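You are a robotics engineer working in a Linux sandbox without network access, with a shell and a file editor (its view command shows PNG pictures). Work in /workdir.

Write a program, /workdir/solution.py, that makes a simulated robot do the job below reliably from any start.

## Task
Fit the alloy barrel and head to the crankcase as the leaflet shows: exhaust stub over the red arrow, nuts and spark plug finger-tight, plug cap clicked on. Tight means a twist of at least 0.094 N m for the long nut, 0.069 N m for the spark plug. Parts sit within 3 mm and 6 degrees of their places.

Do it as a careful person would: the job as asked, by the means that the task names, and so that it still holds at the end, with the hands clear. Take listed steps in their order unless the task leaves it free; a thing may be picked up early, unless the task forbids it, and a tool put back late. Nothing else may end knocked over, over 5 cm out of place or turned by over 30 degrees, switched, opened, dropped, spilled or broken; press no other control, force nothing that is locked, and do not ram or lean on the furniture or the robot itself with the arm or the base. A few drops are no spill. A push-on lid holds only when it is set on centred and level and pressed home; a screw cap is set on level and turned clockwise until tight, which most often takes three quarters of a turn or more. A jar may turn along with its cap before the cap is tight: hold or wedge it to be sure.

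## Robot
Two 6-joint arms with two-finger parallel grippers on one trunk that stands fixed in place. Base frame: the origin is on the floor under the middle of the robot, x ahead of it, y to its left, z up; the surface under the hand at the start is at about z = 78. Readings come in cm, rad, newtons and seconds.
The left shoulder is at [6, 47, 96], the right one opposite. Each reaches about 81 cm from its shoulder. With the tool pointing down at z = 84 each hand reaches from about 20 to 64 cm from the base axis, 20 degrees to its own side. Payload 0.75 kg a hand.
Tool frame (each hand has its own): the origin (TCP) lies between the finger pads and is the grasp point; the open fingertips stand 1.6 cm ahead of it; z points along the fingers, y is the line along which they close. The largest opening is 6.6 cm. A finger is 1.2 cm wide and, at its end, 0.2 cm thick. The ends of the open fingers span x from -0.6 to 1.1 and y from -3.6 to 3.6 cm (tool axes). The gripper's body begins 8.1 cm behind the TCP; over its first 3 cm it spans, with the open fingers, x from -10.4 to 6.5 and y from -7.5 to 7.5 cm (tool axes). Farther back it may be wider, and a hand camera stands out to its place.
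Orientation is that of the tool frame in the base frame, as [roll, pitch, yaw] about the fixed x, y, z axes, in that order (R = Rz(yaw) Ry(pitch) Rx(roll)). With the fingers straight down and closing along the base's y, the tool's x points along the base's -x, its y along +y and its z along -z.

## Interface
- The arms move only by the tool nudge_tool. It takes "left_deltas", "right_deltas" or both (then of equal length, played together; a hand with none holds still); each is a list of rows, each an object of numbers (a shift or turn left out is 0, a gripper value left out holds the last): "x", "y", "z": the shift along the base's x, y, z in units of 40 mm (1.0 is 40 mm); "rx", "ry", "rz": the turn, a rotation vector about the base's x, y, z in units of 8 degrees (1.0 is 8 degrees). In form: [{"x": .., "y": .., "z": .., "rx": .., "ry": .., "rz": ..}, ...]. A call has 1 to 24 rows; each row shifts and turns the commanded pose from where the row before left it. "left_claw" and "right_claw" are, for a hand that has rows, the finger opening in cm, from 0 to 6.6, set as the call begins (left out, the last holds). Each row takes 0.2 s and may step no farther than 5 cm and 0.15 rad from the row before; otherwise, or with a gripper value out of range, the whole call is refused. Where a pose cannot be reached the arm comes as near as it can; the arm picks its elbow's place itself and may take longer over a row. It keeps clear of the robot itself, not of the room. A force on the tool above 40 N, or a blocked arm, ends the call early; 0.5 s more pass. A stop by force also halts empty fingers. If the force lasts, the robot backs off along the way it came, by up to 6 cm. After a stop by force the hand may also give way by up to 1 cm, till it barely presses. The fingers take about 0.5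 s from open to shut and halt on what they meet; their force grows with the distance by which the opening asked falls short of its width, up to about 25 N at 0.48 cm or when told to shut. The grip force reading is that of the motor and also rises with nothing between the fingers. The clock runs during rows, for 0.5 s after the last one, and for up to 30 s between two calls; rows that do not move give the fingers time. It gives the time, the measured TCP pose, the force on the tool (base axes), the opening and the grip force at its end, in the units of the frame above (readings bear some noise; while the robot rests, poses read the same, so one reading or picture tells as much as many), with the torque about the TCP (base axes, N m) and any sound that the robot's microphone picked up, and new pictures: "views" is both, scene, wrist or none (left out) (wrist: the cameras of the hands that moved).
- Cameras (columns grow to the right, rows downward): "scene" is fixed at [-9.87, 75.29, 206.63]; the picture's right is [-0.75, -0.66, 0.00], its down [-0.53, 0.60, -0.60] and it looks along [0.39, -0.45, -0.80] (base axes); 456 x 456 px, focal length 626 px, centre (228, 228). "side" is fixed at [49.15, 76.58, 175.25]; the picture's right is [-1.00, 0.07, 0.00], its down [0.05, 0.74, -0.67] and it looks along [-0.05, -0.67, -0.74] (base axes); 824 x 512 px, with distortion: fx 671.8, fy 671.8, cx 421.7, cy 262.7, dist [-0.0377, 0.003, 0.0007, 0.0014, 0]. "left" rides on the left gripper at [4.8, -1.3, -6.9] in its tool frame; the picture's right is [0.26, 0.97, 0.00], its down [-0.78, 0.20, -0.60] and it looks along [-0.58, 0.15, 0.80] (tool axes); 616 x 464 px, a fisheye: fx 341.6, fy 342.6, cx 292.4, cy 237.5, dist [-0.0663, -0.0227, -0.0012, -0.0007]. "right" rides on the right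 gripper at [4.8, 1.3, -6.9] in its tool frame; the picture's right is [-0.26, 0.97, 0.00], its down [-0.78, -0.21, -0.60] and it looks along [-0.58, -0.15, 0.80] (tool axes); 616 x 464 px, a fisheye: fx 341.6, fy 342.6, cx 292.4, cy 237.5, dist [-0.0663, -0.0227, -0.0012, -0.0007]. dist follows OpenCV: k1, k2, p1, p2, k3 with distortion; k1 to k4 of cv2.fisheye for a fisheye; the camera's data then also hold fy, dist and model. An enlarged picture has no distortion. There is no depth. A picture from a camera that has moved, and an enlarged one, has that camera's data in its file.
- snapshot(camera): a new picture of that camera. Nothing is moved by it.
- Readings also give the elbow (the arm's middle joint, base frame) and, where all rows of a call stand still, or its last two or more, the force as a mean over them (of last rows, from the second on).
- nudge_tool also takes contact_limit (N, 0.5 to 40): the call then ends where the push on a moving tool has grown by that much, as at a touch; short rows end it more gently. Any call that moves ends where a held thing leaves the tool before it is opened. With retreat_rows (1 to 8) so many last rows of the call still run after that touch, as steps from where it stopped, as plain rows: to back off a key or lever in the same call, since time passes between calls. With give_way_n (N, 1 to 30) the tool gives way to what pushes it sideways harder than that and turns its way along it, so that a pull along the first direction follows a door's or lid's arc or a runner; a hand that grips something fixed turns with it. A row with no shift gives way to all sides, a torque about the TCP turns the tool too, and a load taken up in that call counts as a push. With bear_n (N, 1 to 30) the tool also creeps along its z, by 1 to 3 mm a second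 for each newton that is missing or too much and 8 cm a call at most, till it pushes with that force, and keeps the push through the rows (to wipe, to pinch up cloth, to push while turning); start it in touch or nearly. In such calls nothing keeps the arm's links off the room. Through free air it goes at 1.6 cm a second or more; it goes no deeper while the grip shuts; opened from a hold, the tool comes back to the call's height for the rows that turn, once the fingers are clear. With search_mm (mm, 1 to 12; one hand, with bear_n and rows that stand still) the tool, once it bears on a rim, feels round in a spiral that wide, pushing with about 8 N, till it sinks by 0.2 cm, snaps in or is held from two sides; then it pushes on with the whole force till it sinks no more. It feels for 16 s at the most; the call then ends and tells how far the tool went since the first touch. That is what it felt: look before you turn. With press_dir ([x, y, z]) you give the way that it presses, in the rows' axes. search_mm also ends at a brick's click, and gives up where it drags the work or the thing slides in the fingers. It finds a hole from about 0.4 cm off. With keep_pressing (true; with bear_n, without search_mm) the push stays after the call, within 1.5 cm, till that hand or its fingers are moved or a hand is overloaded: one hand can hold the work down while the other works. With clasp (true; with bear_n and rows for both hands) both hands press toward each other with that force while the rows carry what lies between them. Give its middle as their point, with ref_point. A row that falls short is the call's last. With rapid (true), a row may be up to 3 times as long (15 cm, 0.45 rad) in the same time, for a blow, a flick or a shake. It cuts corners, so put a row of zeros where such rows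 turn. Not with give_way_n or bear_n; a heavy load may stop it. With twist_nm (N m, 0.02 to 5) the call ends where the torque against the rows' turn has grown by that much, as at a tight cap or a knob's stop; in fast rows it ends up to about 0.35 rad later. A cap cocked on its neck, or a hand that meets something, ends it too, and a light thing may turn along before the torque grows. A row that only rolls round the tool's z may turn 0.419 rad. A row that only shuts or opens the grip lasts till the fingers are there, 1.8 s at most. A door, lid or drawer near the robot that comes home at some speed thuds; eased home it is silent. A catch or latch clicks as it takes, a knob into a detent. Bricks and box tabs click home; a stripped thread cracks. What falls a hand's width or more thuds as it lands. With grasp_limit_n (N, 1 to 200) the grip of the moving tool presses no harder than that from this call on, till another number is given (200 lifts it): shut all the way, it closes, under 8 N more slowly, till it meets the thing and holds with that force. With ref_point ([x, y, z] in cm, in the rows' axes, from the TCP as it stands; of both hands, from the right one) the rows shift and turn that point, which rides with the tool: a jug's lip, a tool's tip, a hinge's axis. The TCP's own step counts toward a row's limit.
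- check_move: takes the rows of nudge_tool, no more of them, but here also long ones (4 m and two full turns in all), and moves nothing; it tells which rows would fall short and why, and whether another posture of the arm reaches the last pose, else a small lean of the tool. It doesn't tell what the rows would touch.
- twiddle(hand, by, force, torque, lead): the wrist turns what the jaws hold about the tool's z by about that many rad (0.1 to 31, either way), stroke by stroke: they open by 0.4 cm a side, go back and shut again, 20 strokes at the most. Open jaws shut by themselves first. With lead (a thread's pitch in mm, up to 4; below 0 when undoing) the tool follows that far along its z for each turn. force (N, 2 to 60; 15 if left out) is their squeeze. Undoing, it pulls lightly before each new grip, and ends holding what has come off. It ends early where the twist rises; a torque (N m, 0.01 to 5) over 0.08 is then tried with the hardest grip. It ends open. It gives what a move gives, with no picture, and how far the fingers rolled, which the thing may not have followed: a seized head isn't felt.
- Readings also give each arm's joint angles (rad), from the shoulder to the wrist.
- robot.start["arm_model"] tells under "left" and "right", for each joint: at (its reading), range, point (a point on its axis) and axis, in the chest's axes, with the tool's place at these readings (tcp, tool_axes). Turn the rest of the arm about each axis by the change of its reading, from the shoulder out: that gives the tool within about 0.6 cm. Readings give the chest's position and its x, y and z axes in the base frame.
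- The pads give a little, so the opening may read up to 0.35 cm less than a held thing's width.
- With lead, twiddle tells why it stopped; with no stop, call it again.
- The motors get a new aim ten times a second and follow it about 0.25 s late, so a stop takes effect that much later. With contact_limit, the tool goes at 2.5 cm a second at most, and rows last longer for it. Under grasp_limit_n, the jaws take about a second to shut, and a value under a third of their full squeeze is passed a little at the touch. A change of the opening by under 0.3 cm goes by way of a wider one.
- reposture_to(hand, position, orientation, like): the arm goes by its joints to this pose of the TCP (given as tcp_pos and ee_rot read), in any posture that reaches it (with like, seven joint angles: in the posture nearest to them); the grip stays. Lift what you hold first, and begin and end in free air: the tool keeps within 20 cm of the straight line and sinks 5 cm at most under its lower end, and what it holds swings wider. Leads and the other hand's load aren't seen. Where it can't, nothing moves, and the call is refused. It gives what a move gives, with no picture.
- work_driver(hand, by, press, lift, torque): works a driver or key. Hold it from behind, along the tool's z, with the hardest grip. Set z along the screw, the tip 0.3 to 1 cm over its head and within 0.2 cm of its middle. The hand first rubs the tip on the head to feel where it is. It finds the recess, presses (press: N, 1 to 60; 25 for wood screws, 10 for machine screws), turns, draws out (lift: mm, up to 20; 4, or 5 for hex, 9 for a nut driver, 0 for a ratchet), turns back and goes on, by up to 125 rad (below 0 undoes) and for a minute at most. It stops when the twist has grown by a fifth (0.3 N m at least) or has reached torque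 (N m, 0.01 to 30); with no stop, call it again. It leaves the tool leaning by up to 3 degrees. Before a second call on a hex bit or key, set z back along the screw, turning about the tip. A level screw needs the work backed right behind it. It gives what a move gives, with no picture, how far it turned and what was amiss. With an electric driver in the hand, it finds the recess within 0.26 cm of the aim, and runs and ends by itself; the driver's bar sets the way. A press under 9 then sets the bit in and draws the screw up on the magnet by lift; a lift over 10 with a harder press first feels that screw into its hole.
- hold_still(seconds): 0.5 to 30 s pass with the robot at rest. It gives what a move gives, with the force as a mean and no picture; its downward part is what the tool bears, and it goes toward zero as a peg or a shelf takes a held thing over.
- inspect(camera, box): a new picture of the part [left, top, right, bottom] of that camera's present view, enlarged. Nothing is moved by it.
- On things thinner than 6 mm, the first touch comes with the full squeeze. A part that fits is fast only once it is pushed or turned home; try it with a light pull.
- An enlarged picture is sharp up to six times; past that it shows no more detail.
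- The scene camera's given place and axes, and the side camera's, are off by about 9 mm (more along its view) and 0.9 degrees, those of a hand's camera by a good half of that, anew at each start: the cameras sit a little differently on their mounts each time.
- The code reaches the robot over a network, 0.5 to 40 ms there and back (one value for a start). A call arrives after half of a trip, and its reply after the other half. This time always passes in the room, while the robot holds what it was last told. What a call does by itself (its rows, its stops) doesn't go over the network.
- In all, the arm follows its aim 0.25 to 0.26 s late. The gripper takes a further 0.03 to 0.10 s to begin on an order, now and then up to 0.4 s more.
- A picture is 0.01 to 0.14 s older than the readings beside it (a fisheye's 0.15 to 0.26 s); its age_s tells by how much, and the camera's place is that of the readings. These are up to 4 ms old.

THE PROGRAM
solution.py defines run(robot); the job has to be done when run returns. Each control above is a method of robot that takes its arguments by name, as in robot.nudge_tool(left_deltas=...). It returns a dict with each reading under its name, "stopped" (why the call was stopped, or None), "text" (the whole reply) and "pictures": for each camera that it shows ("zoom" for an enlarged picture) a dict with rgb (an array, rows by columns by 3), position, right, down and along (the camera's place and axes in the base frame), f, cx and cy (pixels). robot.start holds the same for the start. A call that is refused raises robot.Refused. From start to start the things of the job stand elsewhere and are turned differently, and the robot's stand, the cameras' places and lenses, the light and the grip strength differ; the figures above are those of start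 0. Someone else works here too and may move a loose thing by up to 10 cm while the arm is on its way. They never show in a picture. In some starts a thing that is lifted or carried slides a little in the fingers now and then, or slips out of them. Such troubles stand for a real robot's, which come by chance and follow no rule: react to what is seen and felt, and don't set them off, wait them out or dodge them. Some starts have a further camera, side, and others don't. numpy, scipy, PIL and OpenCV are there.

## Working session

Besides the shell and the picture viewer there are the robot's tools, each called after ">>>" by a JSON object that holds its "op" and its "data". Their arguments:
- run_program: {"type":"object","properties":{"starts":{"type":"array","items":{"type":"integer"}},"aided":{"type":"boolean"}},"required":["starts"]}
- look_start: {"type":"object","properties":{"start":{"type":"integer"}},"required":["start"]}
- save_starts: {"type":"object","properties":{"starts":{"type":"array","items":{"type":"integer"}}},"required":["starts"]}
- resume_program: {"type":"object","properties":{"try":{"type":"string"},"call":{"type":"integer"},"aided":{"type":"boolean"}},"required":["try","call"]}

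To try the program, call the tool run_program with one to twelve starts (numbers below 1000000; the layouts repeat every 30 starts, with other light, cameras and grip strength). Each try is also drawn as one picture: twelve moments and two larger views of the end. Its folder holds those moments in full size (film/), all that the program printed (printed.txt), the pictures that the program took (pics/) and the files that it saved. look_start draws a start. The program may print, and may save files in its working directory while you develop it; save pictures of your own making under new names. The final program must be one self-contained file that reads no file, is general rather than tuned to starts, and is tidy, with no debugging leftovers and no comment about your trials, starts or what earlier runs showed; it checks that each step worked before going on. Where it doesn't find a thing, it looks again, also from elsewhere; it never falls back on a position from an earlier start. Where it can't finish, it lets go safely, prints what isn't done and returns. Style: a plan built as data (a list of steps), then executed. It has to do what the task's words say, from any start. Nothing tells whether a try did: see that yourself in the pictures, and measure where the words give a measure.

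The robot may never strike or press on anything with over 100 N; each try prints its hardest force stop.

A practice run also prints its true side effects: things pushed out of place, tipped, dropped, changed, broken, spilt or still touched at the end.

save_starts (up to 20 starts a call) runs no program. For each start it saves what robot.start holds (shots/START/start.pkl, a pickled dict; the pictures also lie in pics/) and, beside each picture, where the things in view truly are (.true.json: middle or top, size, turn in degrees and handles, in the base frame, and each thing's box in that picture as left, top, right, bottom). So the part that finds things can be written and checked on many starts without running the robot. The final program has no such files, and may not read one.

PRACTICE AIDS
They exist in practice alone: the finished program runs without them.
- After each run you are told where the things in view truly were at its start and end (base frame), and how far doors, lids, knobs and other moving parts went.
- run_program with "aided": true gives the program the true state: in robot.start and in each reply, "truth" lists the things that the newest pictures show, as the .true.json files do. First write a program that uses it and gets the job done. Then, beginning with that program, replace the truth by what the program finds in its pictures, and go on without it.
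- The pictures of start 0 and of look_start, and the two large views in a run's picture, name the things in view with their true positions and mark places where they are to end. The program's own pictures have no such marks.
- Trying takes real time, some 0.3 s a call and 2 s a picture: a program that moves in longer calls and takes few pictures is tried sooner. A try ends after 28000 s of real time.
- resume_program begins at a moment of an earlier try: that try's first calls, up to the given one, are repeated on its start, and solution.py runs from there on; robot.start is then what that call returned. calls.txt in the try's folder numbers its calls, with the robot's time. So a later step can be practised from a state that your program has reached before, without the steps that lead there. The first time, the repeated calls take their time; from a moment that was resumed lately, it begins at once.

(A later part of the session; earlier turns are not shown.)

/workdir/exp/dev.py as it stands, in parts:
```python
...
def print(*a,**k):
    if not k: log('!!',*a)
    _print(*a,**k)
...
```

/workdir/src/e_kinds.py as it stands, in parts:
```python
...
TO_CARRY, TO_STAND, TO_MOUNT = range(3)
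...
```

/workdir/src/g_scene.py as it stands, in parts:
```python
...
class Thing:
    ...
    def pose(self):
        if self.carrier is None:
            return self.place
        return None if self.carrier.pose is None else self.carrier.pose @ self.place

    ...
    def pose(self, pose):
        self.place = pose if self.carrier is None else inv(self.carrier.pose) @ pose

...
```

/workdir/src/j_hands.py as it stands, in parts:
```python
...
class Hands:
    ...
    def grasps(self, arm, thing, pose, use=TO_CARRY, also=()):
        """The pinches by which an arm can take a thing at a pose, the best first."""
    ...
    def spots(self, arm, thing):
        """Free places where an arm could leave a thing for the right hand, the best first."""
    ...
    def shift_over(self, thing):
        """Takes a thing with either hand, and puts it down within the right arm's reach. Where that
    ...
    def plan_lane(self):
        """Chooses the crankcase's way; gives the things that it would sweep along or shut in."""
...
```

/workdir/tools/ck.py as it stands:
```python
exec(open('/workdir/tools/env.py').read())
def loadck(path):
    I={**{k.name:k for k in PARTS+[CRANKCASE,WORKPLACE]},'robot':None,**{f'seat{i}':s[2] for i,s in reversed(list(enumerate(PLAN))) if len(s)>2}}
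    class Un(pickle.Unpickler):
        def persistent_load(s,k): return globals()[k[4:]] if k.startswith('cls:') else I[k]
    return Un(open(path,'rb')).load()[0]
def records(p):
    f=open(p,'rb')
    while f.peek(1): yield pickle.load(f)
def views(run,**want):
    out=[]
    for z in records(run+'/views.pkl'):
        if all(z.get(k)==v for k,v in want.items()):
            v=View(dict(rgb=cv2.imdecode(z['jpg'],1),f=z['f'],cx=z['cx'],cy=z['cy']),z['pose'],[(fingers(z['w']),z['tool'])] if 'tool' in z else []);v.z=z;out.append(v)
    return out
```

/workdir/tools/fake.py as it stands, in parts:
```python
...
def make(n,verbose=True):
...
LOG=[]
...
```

```bash
cd /workdir; cat src/h_recognise.py src/e_kinds.py
```

```text
# ---------------------------------------------------------------- recognising things in a picture

PLAIN_WOOD = np.array([0.1, 0.22, 4.9])
COLOURS = {             # ranges of red over green, green over blue and brightness, against the wood's
    "wood": ((-0.06, 0.06), (-0.09, 0.09), (-0.7, 0.5)),
    "brass": ((-0.08, 0.16), (0.12, 1.2), (-1.3, 1)),
    "copper": ((0.1, 0.45), (-0.04, 0.35), (-1, 1)),
    "red": ((0.42, 2), (-0.4, 0.1), (-2.5, 1)),
    "green": ((-1, -0.3), (-0.1, 0.25), (-1, 1)),
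    "blue": ((-0.8, -0.25), (-0.75, -0.36), (-1.5, 1)),
    "metal": ((-0.24, -0.06), (-0.38, -0.13), (-1.2, 1)),
}


def tints(view):
    """For each pixel, the logarithms of red over green, green over blue, and green."""
    red, green, blue = np.log(cv2.GaussianBlur(view.rgb.astype(np.float32), (0, 0), 1.2) + 8).T
    return np.array([red - green, green - blue, green]).T


def wood_tint(view):
    """The tint that a camera gives to the board."""
    seen, tint = tints(view)[::3, ::3].reshape(-1, 3), PLAIN_WOOD
    for width in (0.11, 0.08, 0.05):
        near = (norm((seen - tint) * [1, 1, 0.12], axis=1) < width) & (seen[:, :2].sum(axis=1) > 0.14)
        if near.sum() > 300:
            tint = np.median(seen[near], axis=0)
    return tint


def coloured(view, wood, colour):
    low, high = np.transpose(COLOURS[colour]) + wood
    return cv2.inRange(tints(view), low, high) > 0


def covered(view, solids):
    """The pixels on which these convex solids (lists of corners) lie."""
    mask, back = np.zeros(view.rgb.shape[:2], np.uint8), inv(view.pose)
    for corners in solids:
        pairs = (corners[:, None] + corners).reshape(-1, 3) / 2
        ahead = pairs[apply(back, pairs)[:, 2] > 1]
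        if len(ahead) > 2:
            cv2.fillConvexPoly(mask, cv2.convexHull(view.project(ahead).astype(np.int32)), 1)
    return mask > 0


def level_grid(low, high, step, z):
    x, y = np.meshgrid(np.arange(low[0], high[0], step), np.arange(low[1], high[1], step), indexing="ij")
    return np.dstack([x, y, np.full_like(x, z)])


def from_above(view, mask, grid):
    """A mask of the picture, laid on a level grid of points."""
    return cv2.remap(mask.astype(np.float32), view.project(grid).astype(np.float32), None, cv2.INTER_LINEAR)


def find_board(views, woods):
    """The board's pose: the rectangle of its size that holds most wood, then fitted by its edges."""
    grid = level_grid((10, -80), (90, 80), 0.5, BOARD_TOP)
    wood = np.max([from_above(view, coloured(view, tint, "wood"), grid)
                   for view, tint in zip(views, woods)], axis=0)
    fits = []
    for yaw in np.arange(-8, 9, 2) * DEG:
        corners = apply(flat(40, 75, 0, yaw), at_height(rectangle(*2 * BOARD_HALF), 0))
        stencil = cv2.fillConvexPoly(np.zeros((81, 151), np.float32), corners[:, 1::-1].round().astype(int), 1)
        filled = cv2.filter2D(wood, -1, stencil / stencil.sum(), borderType=cv2.BORDER_CONSTANT)
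        best = grid[filled > filled.max() - 0.003].mean(axis=0)
        fits.append((filled.max(), flat(*best, yaw)))
    filled, pose = max(fits, key=lambda fit: fit[0])
    for reach in (1.6, 0.5):
        pose = fit_shape(views, WORKPLACE.shape, pose, doubt(pose, 1, 0.01, 2, 0.005), reach).pose
    return pose if filled > 0.4 else None


def blobs(view, mask, kind):
    """Points, at about a resting thing's height, where a mask has a patch as large as that thing."""
    step, width = (0.2, 0.5) if kind.radius < 2 else (0.5, 0.45 * kind.radius)
    height = BOARD_TOP + (1.0 if kind is CRANKCASE else 0.6 * kind.height)
    middle = view.on_level(view.size / 2, height)[0]
    grid = level_grid(middle - 36, middle + 36, step, height)
    share = cv2.GaussianBlur(from_above(view, mask, grid), (0, 0), width / step)
    span = int(1.5 * min(kind.size, 6) / step) | 1
    peaks = (share > 0.2) & (share == cv2.dilate(share, np.ones((span, span))))
    points = []
    for point in grid[peaks][np.argsort(-share[peaks])]:
        if all(norm(point - other) > 0.8 * kind.size for other in points):
            points.append(point)
    return points


def resting_doubt(kind, pose, slop, settled=True):
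    """How well a pose is known when a thing lies flat, or may lean on something."""
    return doubt(pose, 0.5 + slop, (0.5 if settled else 8) + 1.2 * slop, 15 if kind.period or tilt_of(pose) > 0.3 else 0.1,
                 (0.03 if settled else 0.4) + 0.5 * slop, kind.middle)


def merit(fit):
    return fit.share - 3 / (fit.count + 10)


def guesses(kind, leaning):
    """Poses, about its foot point, in which a thing might rest flat or lean on something."""
    small = kind.radius < 2
    rests = kind.rests
    if leaning and small:
        rests = [shift(0, 0, kind.middle[2] * abs(math.cos(tilt)) + 0.6 * math.sin(tilt)) @ turn(EX * tilt)
                 @ shift(-kind.middle) for tilt in np.array([25, 50, 72, 108]) * DEG]
    elif leaning:
        rests = [turn([*axis, 0]) for tilt in (7, 20) for axis in ring(tilt * DEG, 8 if tilt > 10 else 4)]
    for rest in rests:
        period = kind.period if tilt_of(rest) < 0.01 or not small else 2 * np.pi
        for yaw in np.arange(0, period or 0.1, (15 if small or leaning else 10) * DEG):
            yield turn(EZ * yaw) @ rest


def recognise(view, kind, point, levels, slop, screens, leaning=False):
    """The best fit of a kind of thing near the line of sight to a point; slop (cm) is how far off
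    the camera's pose may put it."""
    pixel, tried = view.project(point), []
    for level, guess in itertools.product(levels, guesses(kind, leaning)):
        anchor = apply(guess, EZ * PLATE_TOP if kind is CRANKCASE else kind.middle)
        pose = shift(view.on_level(pixel, level + anchor[2])[0] - anchor) @ guess
        tried.append(slide_onto(view, kind.shape, pose, 0.6 * kind.size, 0.05 + 0.035 * kind.size,
                                True, screens))
    fits = []
    for pose, _ in sorted(tried, key=lambda entry: -entry[1])[:6]:
        prior, fit = resting_doubt(kind, pose, slop, not leaning), Fit(pose)
        for reach in (0.2 + 0.06 * kind.size, 0.1 + 0.02 * kind.size):
            fit = fit_shape([view], kind.shape, fit.pose, prior, reach, screens, pose)
        fits.append(fit)
    return max(fits, key=merit)


def refit(view, kind, poses, prior, reach, screens, level=True):
    """The best fit from some likely poses, each as it is and slid by up to reach cm onto edges."""
    fits = []
    for pose in poses:
        slid, _ = slide_onto(view, kind.shape, pose, reach, 0.04 + 0.01 * kind.size + 0.03 * reach, level, screens)
        for start in [slid] + [pose] * int(apart(pose, slid)[0] > 0.1):
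            fit = Fit(start)
            for width in (0.15 + 0.015 * kind.size * min(reach, 2), 0.1):
                fit = fit_shape([view], kind.shape, fit.pose, prior, width, screens, start)
            fits.append(fit)
        if max(map(merit, fits)) > 0.85:
            break
    return max(fits, key=merit)
# ---------------------------------------------------------------- kinds of things, and how to hold them

# A way to hold a thing: the tool's pose in its frame, its pose in the shut tool, its width between the
# fingers, their opening on the way, how poor a hold it is, and what the hold is good for.
Pinch = collections.namedtuple("Pinch", "pose grip width opening cost use")
TO_CARRY, TO_STAND, TO_MOUNT = range(3)
LYING = turn(EX * np.pi / 2)


def pinches(point, yaws, width, spare, pitches, mount=-1, cost=0.0, depth=0.0, skew=0):
    """The fingers close along y on a point, this deep from their tips, and pitch about that line; the
    whole is turned by each yaw (degrees). With a pitch up to mount the thing can be mounted. Fingers
    that come askew turn the thing square as they shut."""
    hands = [(pitch, turn(EZ * flip) @ turn(EY * (np.pi + pitch * DEG)) @ shift(EZ * depth - PAD))
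             for flip in (0, np.pi) for pitch in pitches]
    places, askew = [turn(EZ * yaw * DEG) @ shift(point) for yaw in yaws], turn(EX * skew * DEG)
    return [Pinch(place @ askew @ hand, inv(place @ hand), width, min(width + 2 * spare, FULL_OPENING),
                  cost + abs(pitch) / 150 + abs(skew) / 15, int(abs(pitch) <= mount) + int(abs(pitch) <= 50))
            for place in places for pitch, hand in hands]


def rod_pinches(width, height, others, steepest=135):
    """Ways to hold a small part: along its axis with the fingertips at a height, or anyhow at others."""
    holds = pinches(EZ * height, (0, 60, 120), width, 0.8, [0], mount=0)
    holds += pinches(EZ * height, (20, 40, 80, 100, 140, 160), width, 0.8, [0], mount=0, cost=0.4)
    styles = [(0.8, 0.4, 0, 0.2), (0.4, 0.15, 0, 1.2), (0.9, 0.3, 25, 0.2), (0.9, 0.3, -25, 0.2),
              (1.1, 0.15, 40, 0.5), (1.1, 0.15, -40, 0.5)]
    for (spare, depth, skew, cost), z, yaw in itertools.product(styles, others, range(0, 180, 15)):
        holds += pinches(EZ * z, [yaw], width, spare, np.arange(-steepest, steepest + 1, 7.5), depth=depth,
                         skew=skew, cost=cost + 0.2 * (yaw % 60 > 0) + 0.4 * abs(z - others[0]))
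    return holds


def nut_pinches():
    """From either end, since both are alike."""
    holds, over = rod_pinches(1.3, 1.7, (1.6, 2.3, 0.9), 90), shift(0, 0, 3.0) @ turn(EX * np.pi)
    return holds + [pinch._replace(pose=over @ pinch.pose) for pinch in holds]


def gasket_pinches(rim, bore):
    """By one web, with a finger in the bore; the fingertips reach below it where there is room."""
    holds = []
    for pitch, (below, cost) in itertools.product(range(-40, 41, 10), ((0.55, 0.0), (-0.02, 1.0))):
        point = [0, (rim + bore) / 2, 0.54 * abs(math.sin(pitch * DEG)) - below]
        holds += pinches(point, range(0, 360, 90), rim - bore, 0.55, [pitch], mount=20 * (below > 0),
                         cost=cost * (1 + abs(pitch) / 3))
    return holds


def barrel_pinches():
    """By the wall, with a finger in the bore, which lets a pitched finger in only a little way."""
    holds = pinches([0, 3.82, 6.3], range(0, 360, 90), 3.65, 0.8, (-10, 0, 10), mount=10, depth=0.15)
    for pitch, aside, skew in itertools.product((15, 22, 30, 38, -15, -22, -30, -38), (0, 20, -20), (0, 8, -8)):
        holds += pinches([-pitch / 55, 3.65, 7.0], range(aside, 340, 90), 3.95, 0.7, [pitch], mount=15,
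                         cost=0.5 + abs(pitch) / 20 + abs(aside) / 40, skew=skew)
    return holds


def stud_pinches():
    """By the root of a stud, from outside."""
    around = pinches(EZ * (DECK + 1.8), range(0, 180, 15), 0.55, 0.7, (30, -30, 38, -38, 46, -46, 54, -54), depth=1.0)
    return [pinch._replace(pose=shift(*stud, 0) @ pinch.pose, grip=pinch.grip @ shift(*-stud, 0),
                           cost=unit(pinch.pose[:2, 2]) @ unit(stud))
            for stud in STUDS for pinch in around if unit(pinch.pose[:2, 2]) @ unit(stud) < -0.4]


class Kind:
    """A sort of thing: its shape, the turn after which it looks alike, and how it is held and rests.
    Its bulk is what fingers meet: the shape, and a disc (radius, bottom, top) where it has a rim."""

    def __init__(self, name, shape, period=360, colour=None, holds=(), foot=0.0, lying=None, rim=None, weight=0.0):
        self.name, self.shape, self.period, self.colour = name, shape, period * DEG, colour
        self.holds, self.foot, self.weight = holds, foot, weight
        self.pinches = Pinch(*map(np.array, zip(*holds))) if holds else None     # the holds as arrays
        self.bulk = Shape(1.0).add(shape, np.eye(4))
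        if rim:
            self.bulk.prism(ring(rim[0] + 0.1, 20), *rim[1:])
        corners = np.concatenate(shape.solids)
        self.height = corners[:, 2].max()
        self.radius = norm(corners[:, :2], axis=1).max()
        self.fair = 0.58 if self.radius < 2 else 0.7      # the merit of a fit that counts as finding it
        self.middle = EZ * self.height / 2
        self.size = norm(corners - self.middle, axis=1).max()
        self.rests = [np.eye(4)] + ([] if lying is None else [shift(0, 0, lying) @ LYING @ shift(-self.middle)])
        points = np.concatenate(self.bulk.solids + [shape.edges[:, :3]])
        self.skin = points[np.unique(points // 0.8, axis=0, return_index=True)[1]]


FIXTURES = fixtures_shape()
WORKPLACE = Kind("board", workplace_shape())
CRANKCASE = Kind("crankcase", crankcase_shape(), 360, "blue", stud_pinches())
BASE_GASKET = Kind("base gasket", gasket_shape(3.891, 0.99, 2.551), 90, "green",
                   gasket_pinches(4.85, 2.55), foot=4.9, rim=(4.85, 0, 0.1))
HEAD_GASKET = Kind("copper head gasket", gasket_shape(3.585, 0.8, 2.096), 90, "copper",
                   gasket_pinches(4.55, 2.1), foot=4.6, rim=(4.55, 0, 0.1))
BARREL = Kind("alloy barrel", barrel_shape(), 360, "metal", barrel_pinches(), foot=3.2, rim=(5.65, 1.4, 8.0),
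              weight=4.5)
HEAD = Kind("cylinder head", head_shape(), 180, "metal", foot=5.7, rim=(5.65, 0, 1.15), weight=2.8,
            holds=pinches(EZ * 2.05, [90], 5.83, 0.5, range(-40, 41, 10), mount=20, depth=0.15))
NUT = Kind("long nut", nut_shape(), 60, "brass", nut_pinches(), foot=1.5, lying=0.65)
PLUG = Kind("spark plug", plug_shape(), 60, "metal", rod_pinches(1.05, 3.3, (3.6, 4.6)), foot=1.5, lying=0.8)
CAP = Kind("plug cap", cap_shape(), 0, "red", rod_pinches(1.95, 2.4, (2.2, 3.4)), foot=1.8, lying=1.0)
ENGINE = Kind("finished engine", CRANKCASE.shape, rim=(6.2, DECK, 22.0))
GASKETS = [BASE_GASKET, HEAD_GASKET]
PARTS = GASKETS + [BARREL, HEAD, NUT, NUT, NUT, NUT, PLUG, CAP]
```

```bash
cd /workdir; cat src/c_fit.py; sleep 120; cat /tmp/fakeall.txt | cut -c1-330
```

```text
# ---------------------------------------------------------------- fitting shapes to pictures

class View:
    """An undistorted picture, its camera's pose, and the things that may hide others in it."""

    def __init__(self, picture, pose, screens=()):
        self.rgb = picture["rgb"]
        self.f = picture["f"]
        self.centre = np.array([picture["cx"], picture["cy"]]) - 0.5
        self.size = np.array(self.rgb.shape[1::-1])
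        self.pose = pose
        self.screens = list(screens)
        self.tones = cv2.GaussianBlur(100 * np.log(self.rgb.astype(np.float32) + 40), (0, 0), 0.9)
        self._slopes = {}

    def project(self, points):
        local = apply(inv(self.pose), points)
        return local[..., :2] / np.maximum(local[..., 2:], 0.1) * self.f + self.centre

    def rays(self, pixels):
        return unit(at_height((np.atleast_2d(pixels) - self.centre) / self.f, 1)) @ self.pose[:3, :3].T

    def on_level(self, pixels, z):
        """Where the rays through these pixels meet the level z."""
        rays, eye = self.rays(pixels), self.pose[:3, 3]
        return eye + rays * (z - eye[2]) / np.minimum(rays[:, 2:], -0.02)

    def shows(self, points, screens=()):
        pixels = self.project(points)
        shown = ((pixels > 3) & (pixels < self.size - 4)).all(axis=1)
        for shape, pose in self.screens + list(screens):
            if shown.any():
                back = inv(pose)
                shown[shown] = ~shape.hides(apply(back, points[shown]),
                                            apply(back, self.pose[:3, 3]), grow=0.06)
        return shown

    def outline(self, shape, pose, screens=()):
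        """The shape's visible edge points (own frame), their pixels and the edges' normals."""
        points, tangents = shape.outline(apply(inv(pose), self.pose[:3, 3]))
        shown = self.shows(apply(pose, points), screens)
        points, tangents = points[shown], tangents[shown]
        pixels = self.project(apply(pose, points))
        along = unit(self.project(apply(pose, points + 0.01 * tangents)) - pixels)
        return points, pixels, along[:, ::-1] * [-1, 1]

    def sample(self, image, pixels):
        return cv2.remap(image, pixels.astype(np.float32), None, cv2.INTER_LINEAR,
                         borderMode=cv2.BORDER_REPLICATE)

    def edges_near(self, pixels, normals, reach):
        """Offsets along the normals, and strengths (0 to 1), of the picture's edges nearby."""
        steps = np.arange(-reach - 2, reach + 3)
        comb = pixels[:, None] + steps[:, None] * normals[:, None]
        side = normals[:, None, ::-1] * [-1.5, 1.5]
        tones = sum(self.sample(self.tones, comb + k * side) for k in (-1, 0, 1)) / 3
        slope = norm(tones[:, 2:] - tones[:, :-2], axis=2) / 2
        before, here, after = slope[:, :-2], slope[:, 1:-1], slope[:, 2:]
        peak = (here > before) & (here >= after) & (here > 1.2)
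        offsets = steps[2:-2] + 0.5 * (after - before) / np.maximum(2 * here - before - after, 1e-6)
        return np.where(peak, offsets, 0), peak * here ** 2 / (here ** 2 + 25)

    def slopes(self, scale):
        """For eight directions, how clear an edge across that direction each pixel shows."""
        if scale not in self._slopes:
            small = cv2.resize(self.tones, None, fx=1 / scale, fy=1 / scale,
                               interpolation=cv2.INTER_AREA)
            gx, gy = (cv2.Sobel(small, -1, *d) / 8 for d in ((1, 0), (0, 1)))
            xx, xy, yy = (gx * gx).sum(axis=2), (gx * gy).sum(axis=2), (gy * gy).sum(axis=2)
            power = xx + yy + 1e-6
            angles = np.arange(8, dtype=np.float32)[:, None, None] * np.float32(np.pi / 4)
            agree = (np.cos(angles) * (xx - yy) + np.sin(angles) * 2 * xy) / power
            self._slopes[scale] = (np.maximum(agree, 0) ** 2 - 0.2) * power / (power + 20) / 0.8
        return self._slopes[scale]

    def best_shift(self, pixels, normals, reach, scale):
        """The shift, within reach pixels, that lays an outline best on edges, and its score."""
        slopes, r = self.slopes(scale), int(np.ceil(reach / scale))
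        slopes = np.pad(slopes, ((0, 0), (r, r + 1), (r, r + 1)))
        cells = np.round((pixels + 0.5) / scale - 0.5).astype(int)
        bins = np.round(np.arctan2(normals[:, 1], normals[:, 0]) * 8 / np.pi).astype(int) % 8
        total = np.zeros((2 * r + 1, 2 * r + 1), np.float32)
        for (x, y), k in zip(cells, bins):
            total += slopes[k, y:y + 2 * r + 1, x:x + 2 * r + 1]
        _, score, _, where = cv2.minMaxLoc(total)
        return (np.array(where) - r) * scale, score / max(len(cells), 1)


class Fit:
    """A fitted pose, its information matrix (own frame), and how many edge points agree."""

    def __init__(self, pose, information=None, share=0.0, count=0):
        self.pose, self.information, self.share, self.count = pose, information, share, count


def doubt(pose, place, tilt, yaw=None, height=None, about=(0, 0, 0)):
    """Information matrix (own frame) of a pose known this well (cm, degrees) at one of its points."""
    spread = np.r_[place, place, place if height is None else height,
                   np.array([tilt, tilt, tilt if yaw is None else yaw]) * DEG]
    to_base = np.kron(np.eye(2), pose[:3, :3])
    to_base[:3, 3:] = pose[:3, :3] @ np.cross(np.eye(3), about).T
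    return to_base.T @ np.diag(spread ** -2.0) @ to_base


def slide_onto(view, shape, pose, reach, grain=0.15, level=False, screens=()):
    """Moves a pose across the view, by up to reach cm, to where its outline meets most edges."""
    points, pixels, normals = view.outline(shape, pose, screens)
    if len(points) < 12:
        return pose, 0.0
    middle = apply(pose, points.mean(axis=0))
    per_cm = view.f / max(apply(inv(view.pose), middle)[2], 1)
    step, score = view.best_shift(pixels, normals, min(reach * per_cm, 300),
                                  int(np.clip(round(grain * per_cm), 1, 12)))
    if level:
        moved = view.on_level(view.project(middle) + step, middle[2])[0] - middle
    else:
        moved = view.pose[:3, :2] @ step / per_cm
    return shift(moved) @ pose, score


def edge_rates(view, pose, points, normals):
    """How far (pixels) each edge point moves along its normal with each of the pose's freedoms."""
    relative = inv(view.pose) @ pose
    local = apply(relative, points)
    depth = local[:, 2:]
    rate = np.c_[normals, -(normals * local[:, :2] / depth).sum(axis=1)] * view.f / depth
    rate = rate @ relative[:3, :3]
    return np.c_[rate, np.cross(points, rate)]


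def fit_shape(views, shape, pose, prior, reach=0.3, screens=(), mean=None):
    """Refines a pose, at most reach cm off, till the shape's outline lies on the pictures' edges."""
    mean = pose if mean is None else mean
    fit = Fit(pose)
    for width in (reach, reach / 2, reach / 4, reach / 8, 0):
        rates, offsets, strengths, sigmas = [], [], [], []
        for view in views:
            points, pixels, normals = view.outline(shape, pose, screens)
            if len(points) < 8:
                continue
            rate = edge_rates(view, pose, points, normals)
            sigma = np.clip(max(width / 2, 0.015) * np.median(norm(rate[:, :3], axis=1)), 0.8, 20)
            offset, strength = view.edges_near(pixels, normals, int(2.5 * sigma + 2))
            best = np.argsort(-strength, axis=1)[:, :5]
            rates.append(rate)
            offsets.append(np.take_along_axis(offset, best, axis=1))
            strengths.append(np.take_along_axis(strength, best, axis=1))
            sigmas.append(np.full((len(points), 1), sigma))
        if not rates:
            return Fit(pose)
        rate, offset, strength, sigma = map(np.concatenate, (rates, offsets, strengths, sigmas))
        step, drift = np.zeros(6), six_of(inv(mean) @ pose)
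        for _ in range(6):
            near = np.exp(-0.5 * ((offset - (rate @ step)[:, None]) / sigma) ** 2)
            match = strength * near
            match /= match.sum(axis=1, keepdims=True) + 0.1
            information = rate.T @ (rate * match.sum(axis=1, keepdims=True) / sigma ** 2)
            pull = rate.T @ (match * offset / sigma ** 2).sum(axis=1)
            step = np.linalg.solve(information + prior, pull - prior @ drift)
        pose = pose @ pose_of(step)
        agree = ((near > 0.3) & (strength > 0.12)).any(axis=1)
        fit = Fit(pose, information, agree.mean(), agree.sum())
    return fit
```

```bash
sleep 100; cat /tmp/fakeall.txt | cut -c1-300; pgrep -f fake.py
```

```text
0 ok cpu 13 22
1 ok cpu 13 23
2 ok cpu 11 20
3 ok cpu 11 23
4 ok cpu 12 23
5 ok cpu 14 19
6 ok cpu 16 22
7 ok cpu 12 19
8 ok cpu 14 24
9 ok cpu 12 23
10 ok cpu 11 20
11 ok cpu 11 19
12 ok cpu 12 19
13 ok cpu 12 23
14 ok cpu 12 21
15 ok cpu 18 28
16 ok cpu 13 22
17 ok cpu 12 20
18 ok cpu 14 19
19 ok cpu 11 22
20 ok cpu 12 22
21 ok cpu 13 24
22 ok cpu 10 17
23 FAIL run a long nut down: neither hand can get at the long nut cpu 12 R:barrel(60,-24)L0>(52,-56) R:head(42,-16)L0>(53,-39) R:nut(40,-25)L0>(42,-35) L:nut(42,7)L0>(38,0) R:crankc(54,4)L38>(53,-5) R:crankc(52,-4)L30>(51,-13) R:crankc(50,-13)L30>(43,-18) R:crankc(45,-19)L30>(43,-20) L:gasket(41,22)
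24 ok cpu 10 17
25 FAIL draw the crankcase within reach: neither hand can get at the cylinder head cpu 8 R:barrel(62,-36)L0>(52,-57) L:gasket(46,6)L0>(46,6) R:gasket(46,6)L20>(59,-73) R:nut(42,-4)L0>(58,-45) L:gasket(60,6)L40>(46,7) R:gasket(46,6)L20>(42,-49) R:plug(39,4)L15>(52,-46)
26 ok cpu 11 21
27 ok cpu 13 23
28 ok cpu 18 21
29 ok cpu 12 19
```

```bash
cd /workdir; cat tools/fake.py; grep -h "^25\|^23" /tmp/f1.txt; cat exp/q5.py | head -30; cat exp/q7.py | head -20
```

```text
exec(open('/workdir/tools/env.py').read())
sys.path.insert(0,'/workdir/tools');from lay import things
from scipy.spatial.transform import Rotation as Rot
class Fake:
    def __init__(s,n):
        s.start=pickle.load(open(f'/workdir/shots/{n}/start.pkl','rb'));s.r={k:v for k,v in s.start.items() if k not in('pictures',)};s.r['stopped']=None;s.n=0;s.t=0
    def nudge_tool(s,**k):
        h='left' if 'left_deltas' in k else 'right';a=s.arms[h];T=a.__dict__.setdefault('T',link_poses(a.q)[-1]);s.n+=1
        for row in k[h+'_deltas']:
            d=np.array([row[x] for x in ROW_KEYS])*ROW_UNITS;assert norm(d[:3])<5 and norm(d[3:])<.15,d;T=moved(T,d);s.t+=.2
        a.T=T;q=joints_for(T);s.t+=.5
        s.r[h+'_joint angles']=np.insert(q*np.where(np.equal(JOINT_AXES,2),-a.outward,1),2,0);s.r[h+'_tcp_pos']=T[:3,3]+a.shoulder;s.r[h+'_ee_rot']=Rot.from_matrix(T[:3,:3]).as_euler('xyz')
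        if h+'_claw' in k: s.r[h+'_gripper_width']=k[h+'_claw'] or s.w
        return dict(s.r)
PLAY[:]=0
def truepose(t,kind,B=None):
    c=np.array(t['centre']);yaw=t['yaw']*DEG;tilt=t.get('tilt') or 0
    if tilt>70: return flat(*c[:2],78 if c[2]<79.4 else 79.2,yaw+np.pi/2)@kind.rests[1]
    P=flat(*c[:2],t['foot_top_z'][0],yaw)
    if kind is BARREL: P=P@shift(0,.65,0)
    if tilt: m=apply(P,kind.middle);m[2]=c[2];P=shift(m)@turn(EY*tilt*DEG)@turn(EZ*yaw)@shift(-kind.middle)
    return P
def make(n,verbose=True):
    robot=Fake(n);job=Job(robot);robot.arms={a.side:a for a in job.scene.arms};sc=job.scene
    for t in things(n):
        if 'board' in t['name']: sc.board.pose=flat(*t['centre'][:2],BOARD_TOP,(t['yaw']+90)*DEG)
        th=next((x for x in [sc.engine]+sc.parts if x.kind.name==t['name'] and x.pose is None),None)
        if th: th.pose=truepose(t,th.kind)
    for a in sc.arms: a.follow([np.r_[a.q[0],sc.home(a)[1:5],a.q[5]]])
    sc.surveyed=True
    return robot,job
Sight.measure=Sight.measure_grip=lambda *a,**k:True
Sight.relocate=lambda s,arm,th,poses,*a:setattr(th,"pose",flat(*poses[0][:2,3],79.2,yaw_of(poses[0]))) or True
Sight.refit=lambda *a,**k:(None,None)
Arm.heard=lambda s,x:s.held is not None or s.reply is not None
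Job.locate=Sight.find_arrow=Sight.sight_mark=lambda *a,**k:None
Job.look_at_seat=lambda s,seat:setattr(s.part_for(seat),'pose',s.base_of(seat).pose@seat.pose)
_roll=Arm.roll
def roll(s,a,*b,**k):
    _roll(s,a*(.1 if a>0 else 1),.1,1);return a>0
Arm.roll=roll
LOG=[]
_pick,_rel=Hands.pick,Hands.release
def pick(s,arm,thing,pinch):
    arm.robot.w=pinch.width;T=thing.pose@pinch.pose;LOG.append(f'{arm.side[0].upper()}:{thing.kind.name.split()[-1][:6]}({thing.middle()[0]:.0f},{thing.middle()[1]:.0f})L{180-tilt_of(T)/DEG:.0f}');_pick(s,arm,thing,pinch)
def rel(s,arm):
    th=arm.held;_rel(s,arm);m=th.middle();LOG[-1]+='!' if m[2]>89.5 and th.kind is not CRANKCASE else f'>({m[0]:.0f},{m[1]:.0f})'+('_' if tilt_of(th.pose)>1 else '')
Hands.pick,Hands.release=pick,rel
if __name__=='__main__':
  for n in map(int,sys.argv[1:]):
    robot,job=make(n);LOG.clear();t0=time.time()
    try:
        for name,f,*a in PLAN[2:]: f(job,*a)
        res='ok'
    except Setback as e:
        res=f'FAIL {name}: {e}'
        if 'free way' in res:
            import traceback;L=[f for f,_ in traceback.walk_tb(e.__traceback__)][-1].f_locals;a=L['arm']
            for q in (a.q,L['goal']): res+=f"\n  {a.tool(q)[:3,3]} q{q} "+str([(t.kind.name,round(c,2)) for t in job.scene.standing() for c in [job.scene.clearance(a,q,load=L['load'],things=[t])] if c<2.5])
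    print(n,res,f'cpu {time.time()-t0:.0f} calls {robot.n} t {robot.t:.0f}',' '.join(LOG) if res!='ok' or len(sys.argv)<4 else len(LOG),flush=True)
23 FAIL run a long nut down: neither hand can get at the long nut cpu 12 calls 354 t 531 R:barrel(60,-24)L0>(52,-56) R:head(42,-16)L0>(53,-39) R:nut(40,-25)L0>(42,-35) L:nut(42,7)L0>(38,0) R:crankc(54,4)L38>(53,-5) R:crankc(52,-4)L30>(51,-13) R:crankc(50,-13)L30>(43,-18) R:crankc(45,-19)L30>(43,-20) L:gasket(41,22)L10>(48,-2) R:gasket(48,-2)L0! R:barrel(52,-56)L0! L:gasket(55,21)L10>(48,-1) R:gasket(48,-1)L0! R:head(53,-39)L0! R:nut(42,-35)L0 R:nut(38,0)L0 L:nut(34,10)L8>(38,-5) R:nut(38,-5)L0
25 FAIL draw the crankcase within reach: neither hand can get at the cylinder head cpu 8 calls 111 t 195 R:barrel(62,-36)L0>(52,-57) L:gasket(46,6)L0>(46,6) R:gasket(46,6)L20>(59,-73) R:nut(42,-4)L0>(58,-45) L:gasket(60,6)L40>(46,7) R:gasket(46,6)L20>(42,-49) R:plug(39,4)L15>(52,-46)
import sys;sys.argv=sys.argv[:1]
exec(open('/workdir/tools/fake.py').read())
tiles=[]
for n in range(30):
    robot,job=make(n);sc=job.scene;R=lambda t,a=job.right:norm((t.middle()-a.shoulder)[:2])
    b,h=sc.parts[2:4]
    print(n,'eng',sc.engine.middle()[:2].round(),'r%.0f'%R(sc.engine),'| barrel',b.middle().round(),'r%.0f l%.0f'%(R(b),R(b,job.left)),'in %.0f'%sc.inside_board(b.middle()),'| head',h.middle().round(),'r%.0f l%.0f'%(R(h),R(h,job.left)),'in %.0f'%sc.inside_board(h.middle()))
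    img=np.full((210,330,3),255,np.uint8);px=lambda p:np.round(np.c_[(38-p[:,1])*4,(78-p[:,0])*4]).astype(np.int32)
    cv2.fillConvexPoly(img,px(apply(sc.board.pose,at_height(rectangle(*BOARD_HALF),0))),(190,220,240))
    for s in FIXTURES.solids: cv2.fillConvexPoly(img,cv2.convexHull(px(apply(sc.board.pose,s))),(170,170,170))
    for t,c in zip([sc.engine]+sc.parts,[(200,100,0),(0,160,0),(0,100,220),(60,60,60),(160,90,160)]+[(0,150,170)]*4+[(0,0,0),(0,0,255)]):
        for s in t.kind.shape.solids: cv2.fillConvexPoly(img,cv2.convexHull(px(apply(t.pose,s))),c)
    for r in (47,55): cv2.circle(img,tuple(map(int,px(job.right.shoulder[None])[0])),r*4,(0,0,200),1)
    cv2.putText(img,str(n),(5,200),0,.7,(0,0,0),2);tiles.append(img)
cv2.imwrite('/tmp/lay.png',np.vstack([np.hstack(tiles[i:i+5]) for i in range(0,30,5)]))
exec(open('/workdir/tools/ck.py').read())
j=loadck(sorted(glob.glob('runs/034_start307/ck_*'))[-1]);a=j.left;h=j.hands;t=a.held
print(six_of(inv(a.pinch.grip)@a.grip),[(p.kind.name[-4:],p.middle().round(1)) for p in j.scene.standing()])
S=h.spots(a,t);print(len(S),S[:20])
for g in (a.pinch.grip,a.grip):
    print([h.placing(a,t,g,a.pinch.opening,[s],np.eye(4),TO_STAND) is not None for s in S[:20]])
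```

```bash
cd /workdir; export OMP_NUM_THREADS=1 OPENBLAS_NUM_THREADS=1; python3 exp/q5.py | sed -n '24p;26p'
```

```text
23 eng [54.  4.] r70 | barrel [ 60. -24.  83.] r59 l89 in 2 | head [ 42. -16.  81.] r47 l72 in 6
25 eng [ 59. -11.] r64 | barrel [ 62. -36.  83.] r57 l100 in 6 | head [ 43. -29.  81.] r41 l84 in 2
```

View /tmp/lay.png

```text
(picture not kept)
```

```bash
cd /workdir; export OMP_NUM_THREADS=1 OPENBLAS_NUM_THREADS=1; cat > exp/q8.py <<'E'
import sys;sys.argv=sys.argv[:1]
exec(open('/workdir/tools/fake.py').read())
robot,job=make(25);sc=job.scene;h=job.hands
print(sc.board.pose[:3,3])
w=h.plan_lane();print([t.kind.name for t in w],h.lane[-1][:3,3])
h.shift_over(sc.parts[2]);print(LOG)
w=h.plan_lane();print([t.kind.name for t in w],h.lane[-1][:3,3])
head=sc.parts[3];a=job.right
G=list(h.grasps(a,head,head.pose,TO_STAND));print(len(G))
S=h.spots(a,head);print(len(S),S[:10])
E
python3 exp/q8.py; grep -n "def fixtures_shape" -A32 src/d_shapes.py; sed -n 1,16p src/d_shapes.py
```

```text
[ 54.  -11.   79.2]
['alloy barrel', 'cylinder head', 'long nut'] [ 49.88 -32.04  79.2 ]
['R:barrel(62,-36)L0>(52,-57)']
['cylinder head', 'long nut'] [ 49.88 -32.04  79.2 ]
16
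4 [[ 58. -74.  78.]
 [ 58. -73.  78.]
 [ 58. -72.  78.]
 [ 58. -71.  78.]]
73:def fixtures_shape():
74-    """What stands on and round the parts board, from the middle of the board's top."""
75-    shape = Shape(1.0)
76-    for x, y, radius, height in PEGS:
77-        shape.prism(ring(radius, 6, (x, y)), 0, height)
78-    for centre in RISERS:
79-        shape.prism(rectangle(1.9, 0.65, centre=centre), 0, RISER_HEIGHT)
80-    for xs, ys, top in [((-28, -3), (-73, -53), 13),      # vice
81-                        ((11, 32), (-65, -42), -0.6),     # rag
82-                        ((24, 60), (-73, 0), 22)]:        # tins and bottles
83-        shape.prism(np.array(list(itertools.product(xs, ys))), -2, top)
84-    return shape.solid(LEAFLET)
85-
86-
87-def workplace_shape():
88-    board, table = rectangle(*BOARD_HALF), rectangle(39, 82, centre=(21, 9))
89-    return fixtures_shape().loop(board, 0).prism(board, -2, 0).prism(table, -8, TABLE - BOARD_TOP)
90-
91-
92-def crankcase_shape():
93-    foot, deck = rectangle(*FOOT_HALF), rectangle(3.9, 3.9, 1.0)
94-    shape = Shape(0.35).loop(foot, PLATE_TOP).loop(foot, 0.22).prism(foot, 0.22, PLATE_TOP)
95-    shape.loop(np.array([[1.655, -4.74], [-1.655, -4.74], [0, -6.58]]), PLATE_TOP)
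96-    for bolt in rectangle(6.4, 5.7):
97-        shape.circle(0.39, 1.37, bolt)
98-    shape.prism(rectangle(3.5, 4.2), PLATE_TOP, 6.79).prism(rectangle(3.9, 3.9, 1.0, steps=3), 6.79, DECK)
99-    shape.loop(deck, DECK).loop(deck, 6.79).circle(2.52, DECK)
100-    shape.cone(1.99, DECK, 1.99, 14.2).prism(ring(1.6, 10), 14.2, 14.9)
101-    for stud in STUDS:
102-        shape.cone(0.258, DECK, 0.258, STUD_TOP - 0.18, stud).circle(0.19, STUD_TOP - 0.08, stud)
103-    for side in (1, -1):
104-        shaft = Shape(0.2).cone(0.75, 4.8, 0.59, 6.19).circle(0.59, 6.19).prism(ring(1.6, 8), 3, 4.8)
105-        shape.add(shaft, frame([0, 0, 5.05], side * EX, EZ))
# ---------------------------------------------------------------- shapes of the hand and the parts

TABLE, BOARD_TOP = 78.0, 79.2
BOARD_HALF = np.array([13.5, 31.5])
PEGS = [(-9, y, 0.3, 0.9) for y in (-7.5, -2.5, 2.5, 7.5)] + [(-5, 27.5, 0.6, 1.2), (4.5, 27.5, 1.35, 1.4)]
RISERS = [(-7.8, 14.5), (-7.8, 20.5), (6, 14.2), (6, 19.8)]
RISER_HEIGHT = 0.8
LEAFLET = np.array([[x, y, z] for x, z in ((16, -1.2), (24.4, 25.5), (35, -1.2)) for y in (0, 48)])
FOOT_HALF = np.array([7.46, 6.77])
STUDS = rectangle(2.8, 2.8)
PLATE_TOP, DECK, STUD_TOP = 1.09, 10.75, 20.1


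def finger_corners(opening, depth):
    """The four corners of one finger's cross-section, this far behind its tip."""
    inner, outer = 0.106 * depth, min(0.165 + 0.458 * depth, 2.1 + 0.106 * depth)
```

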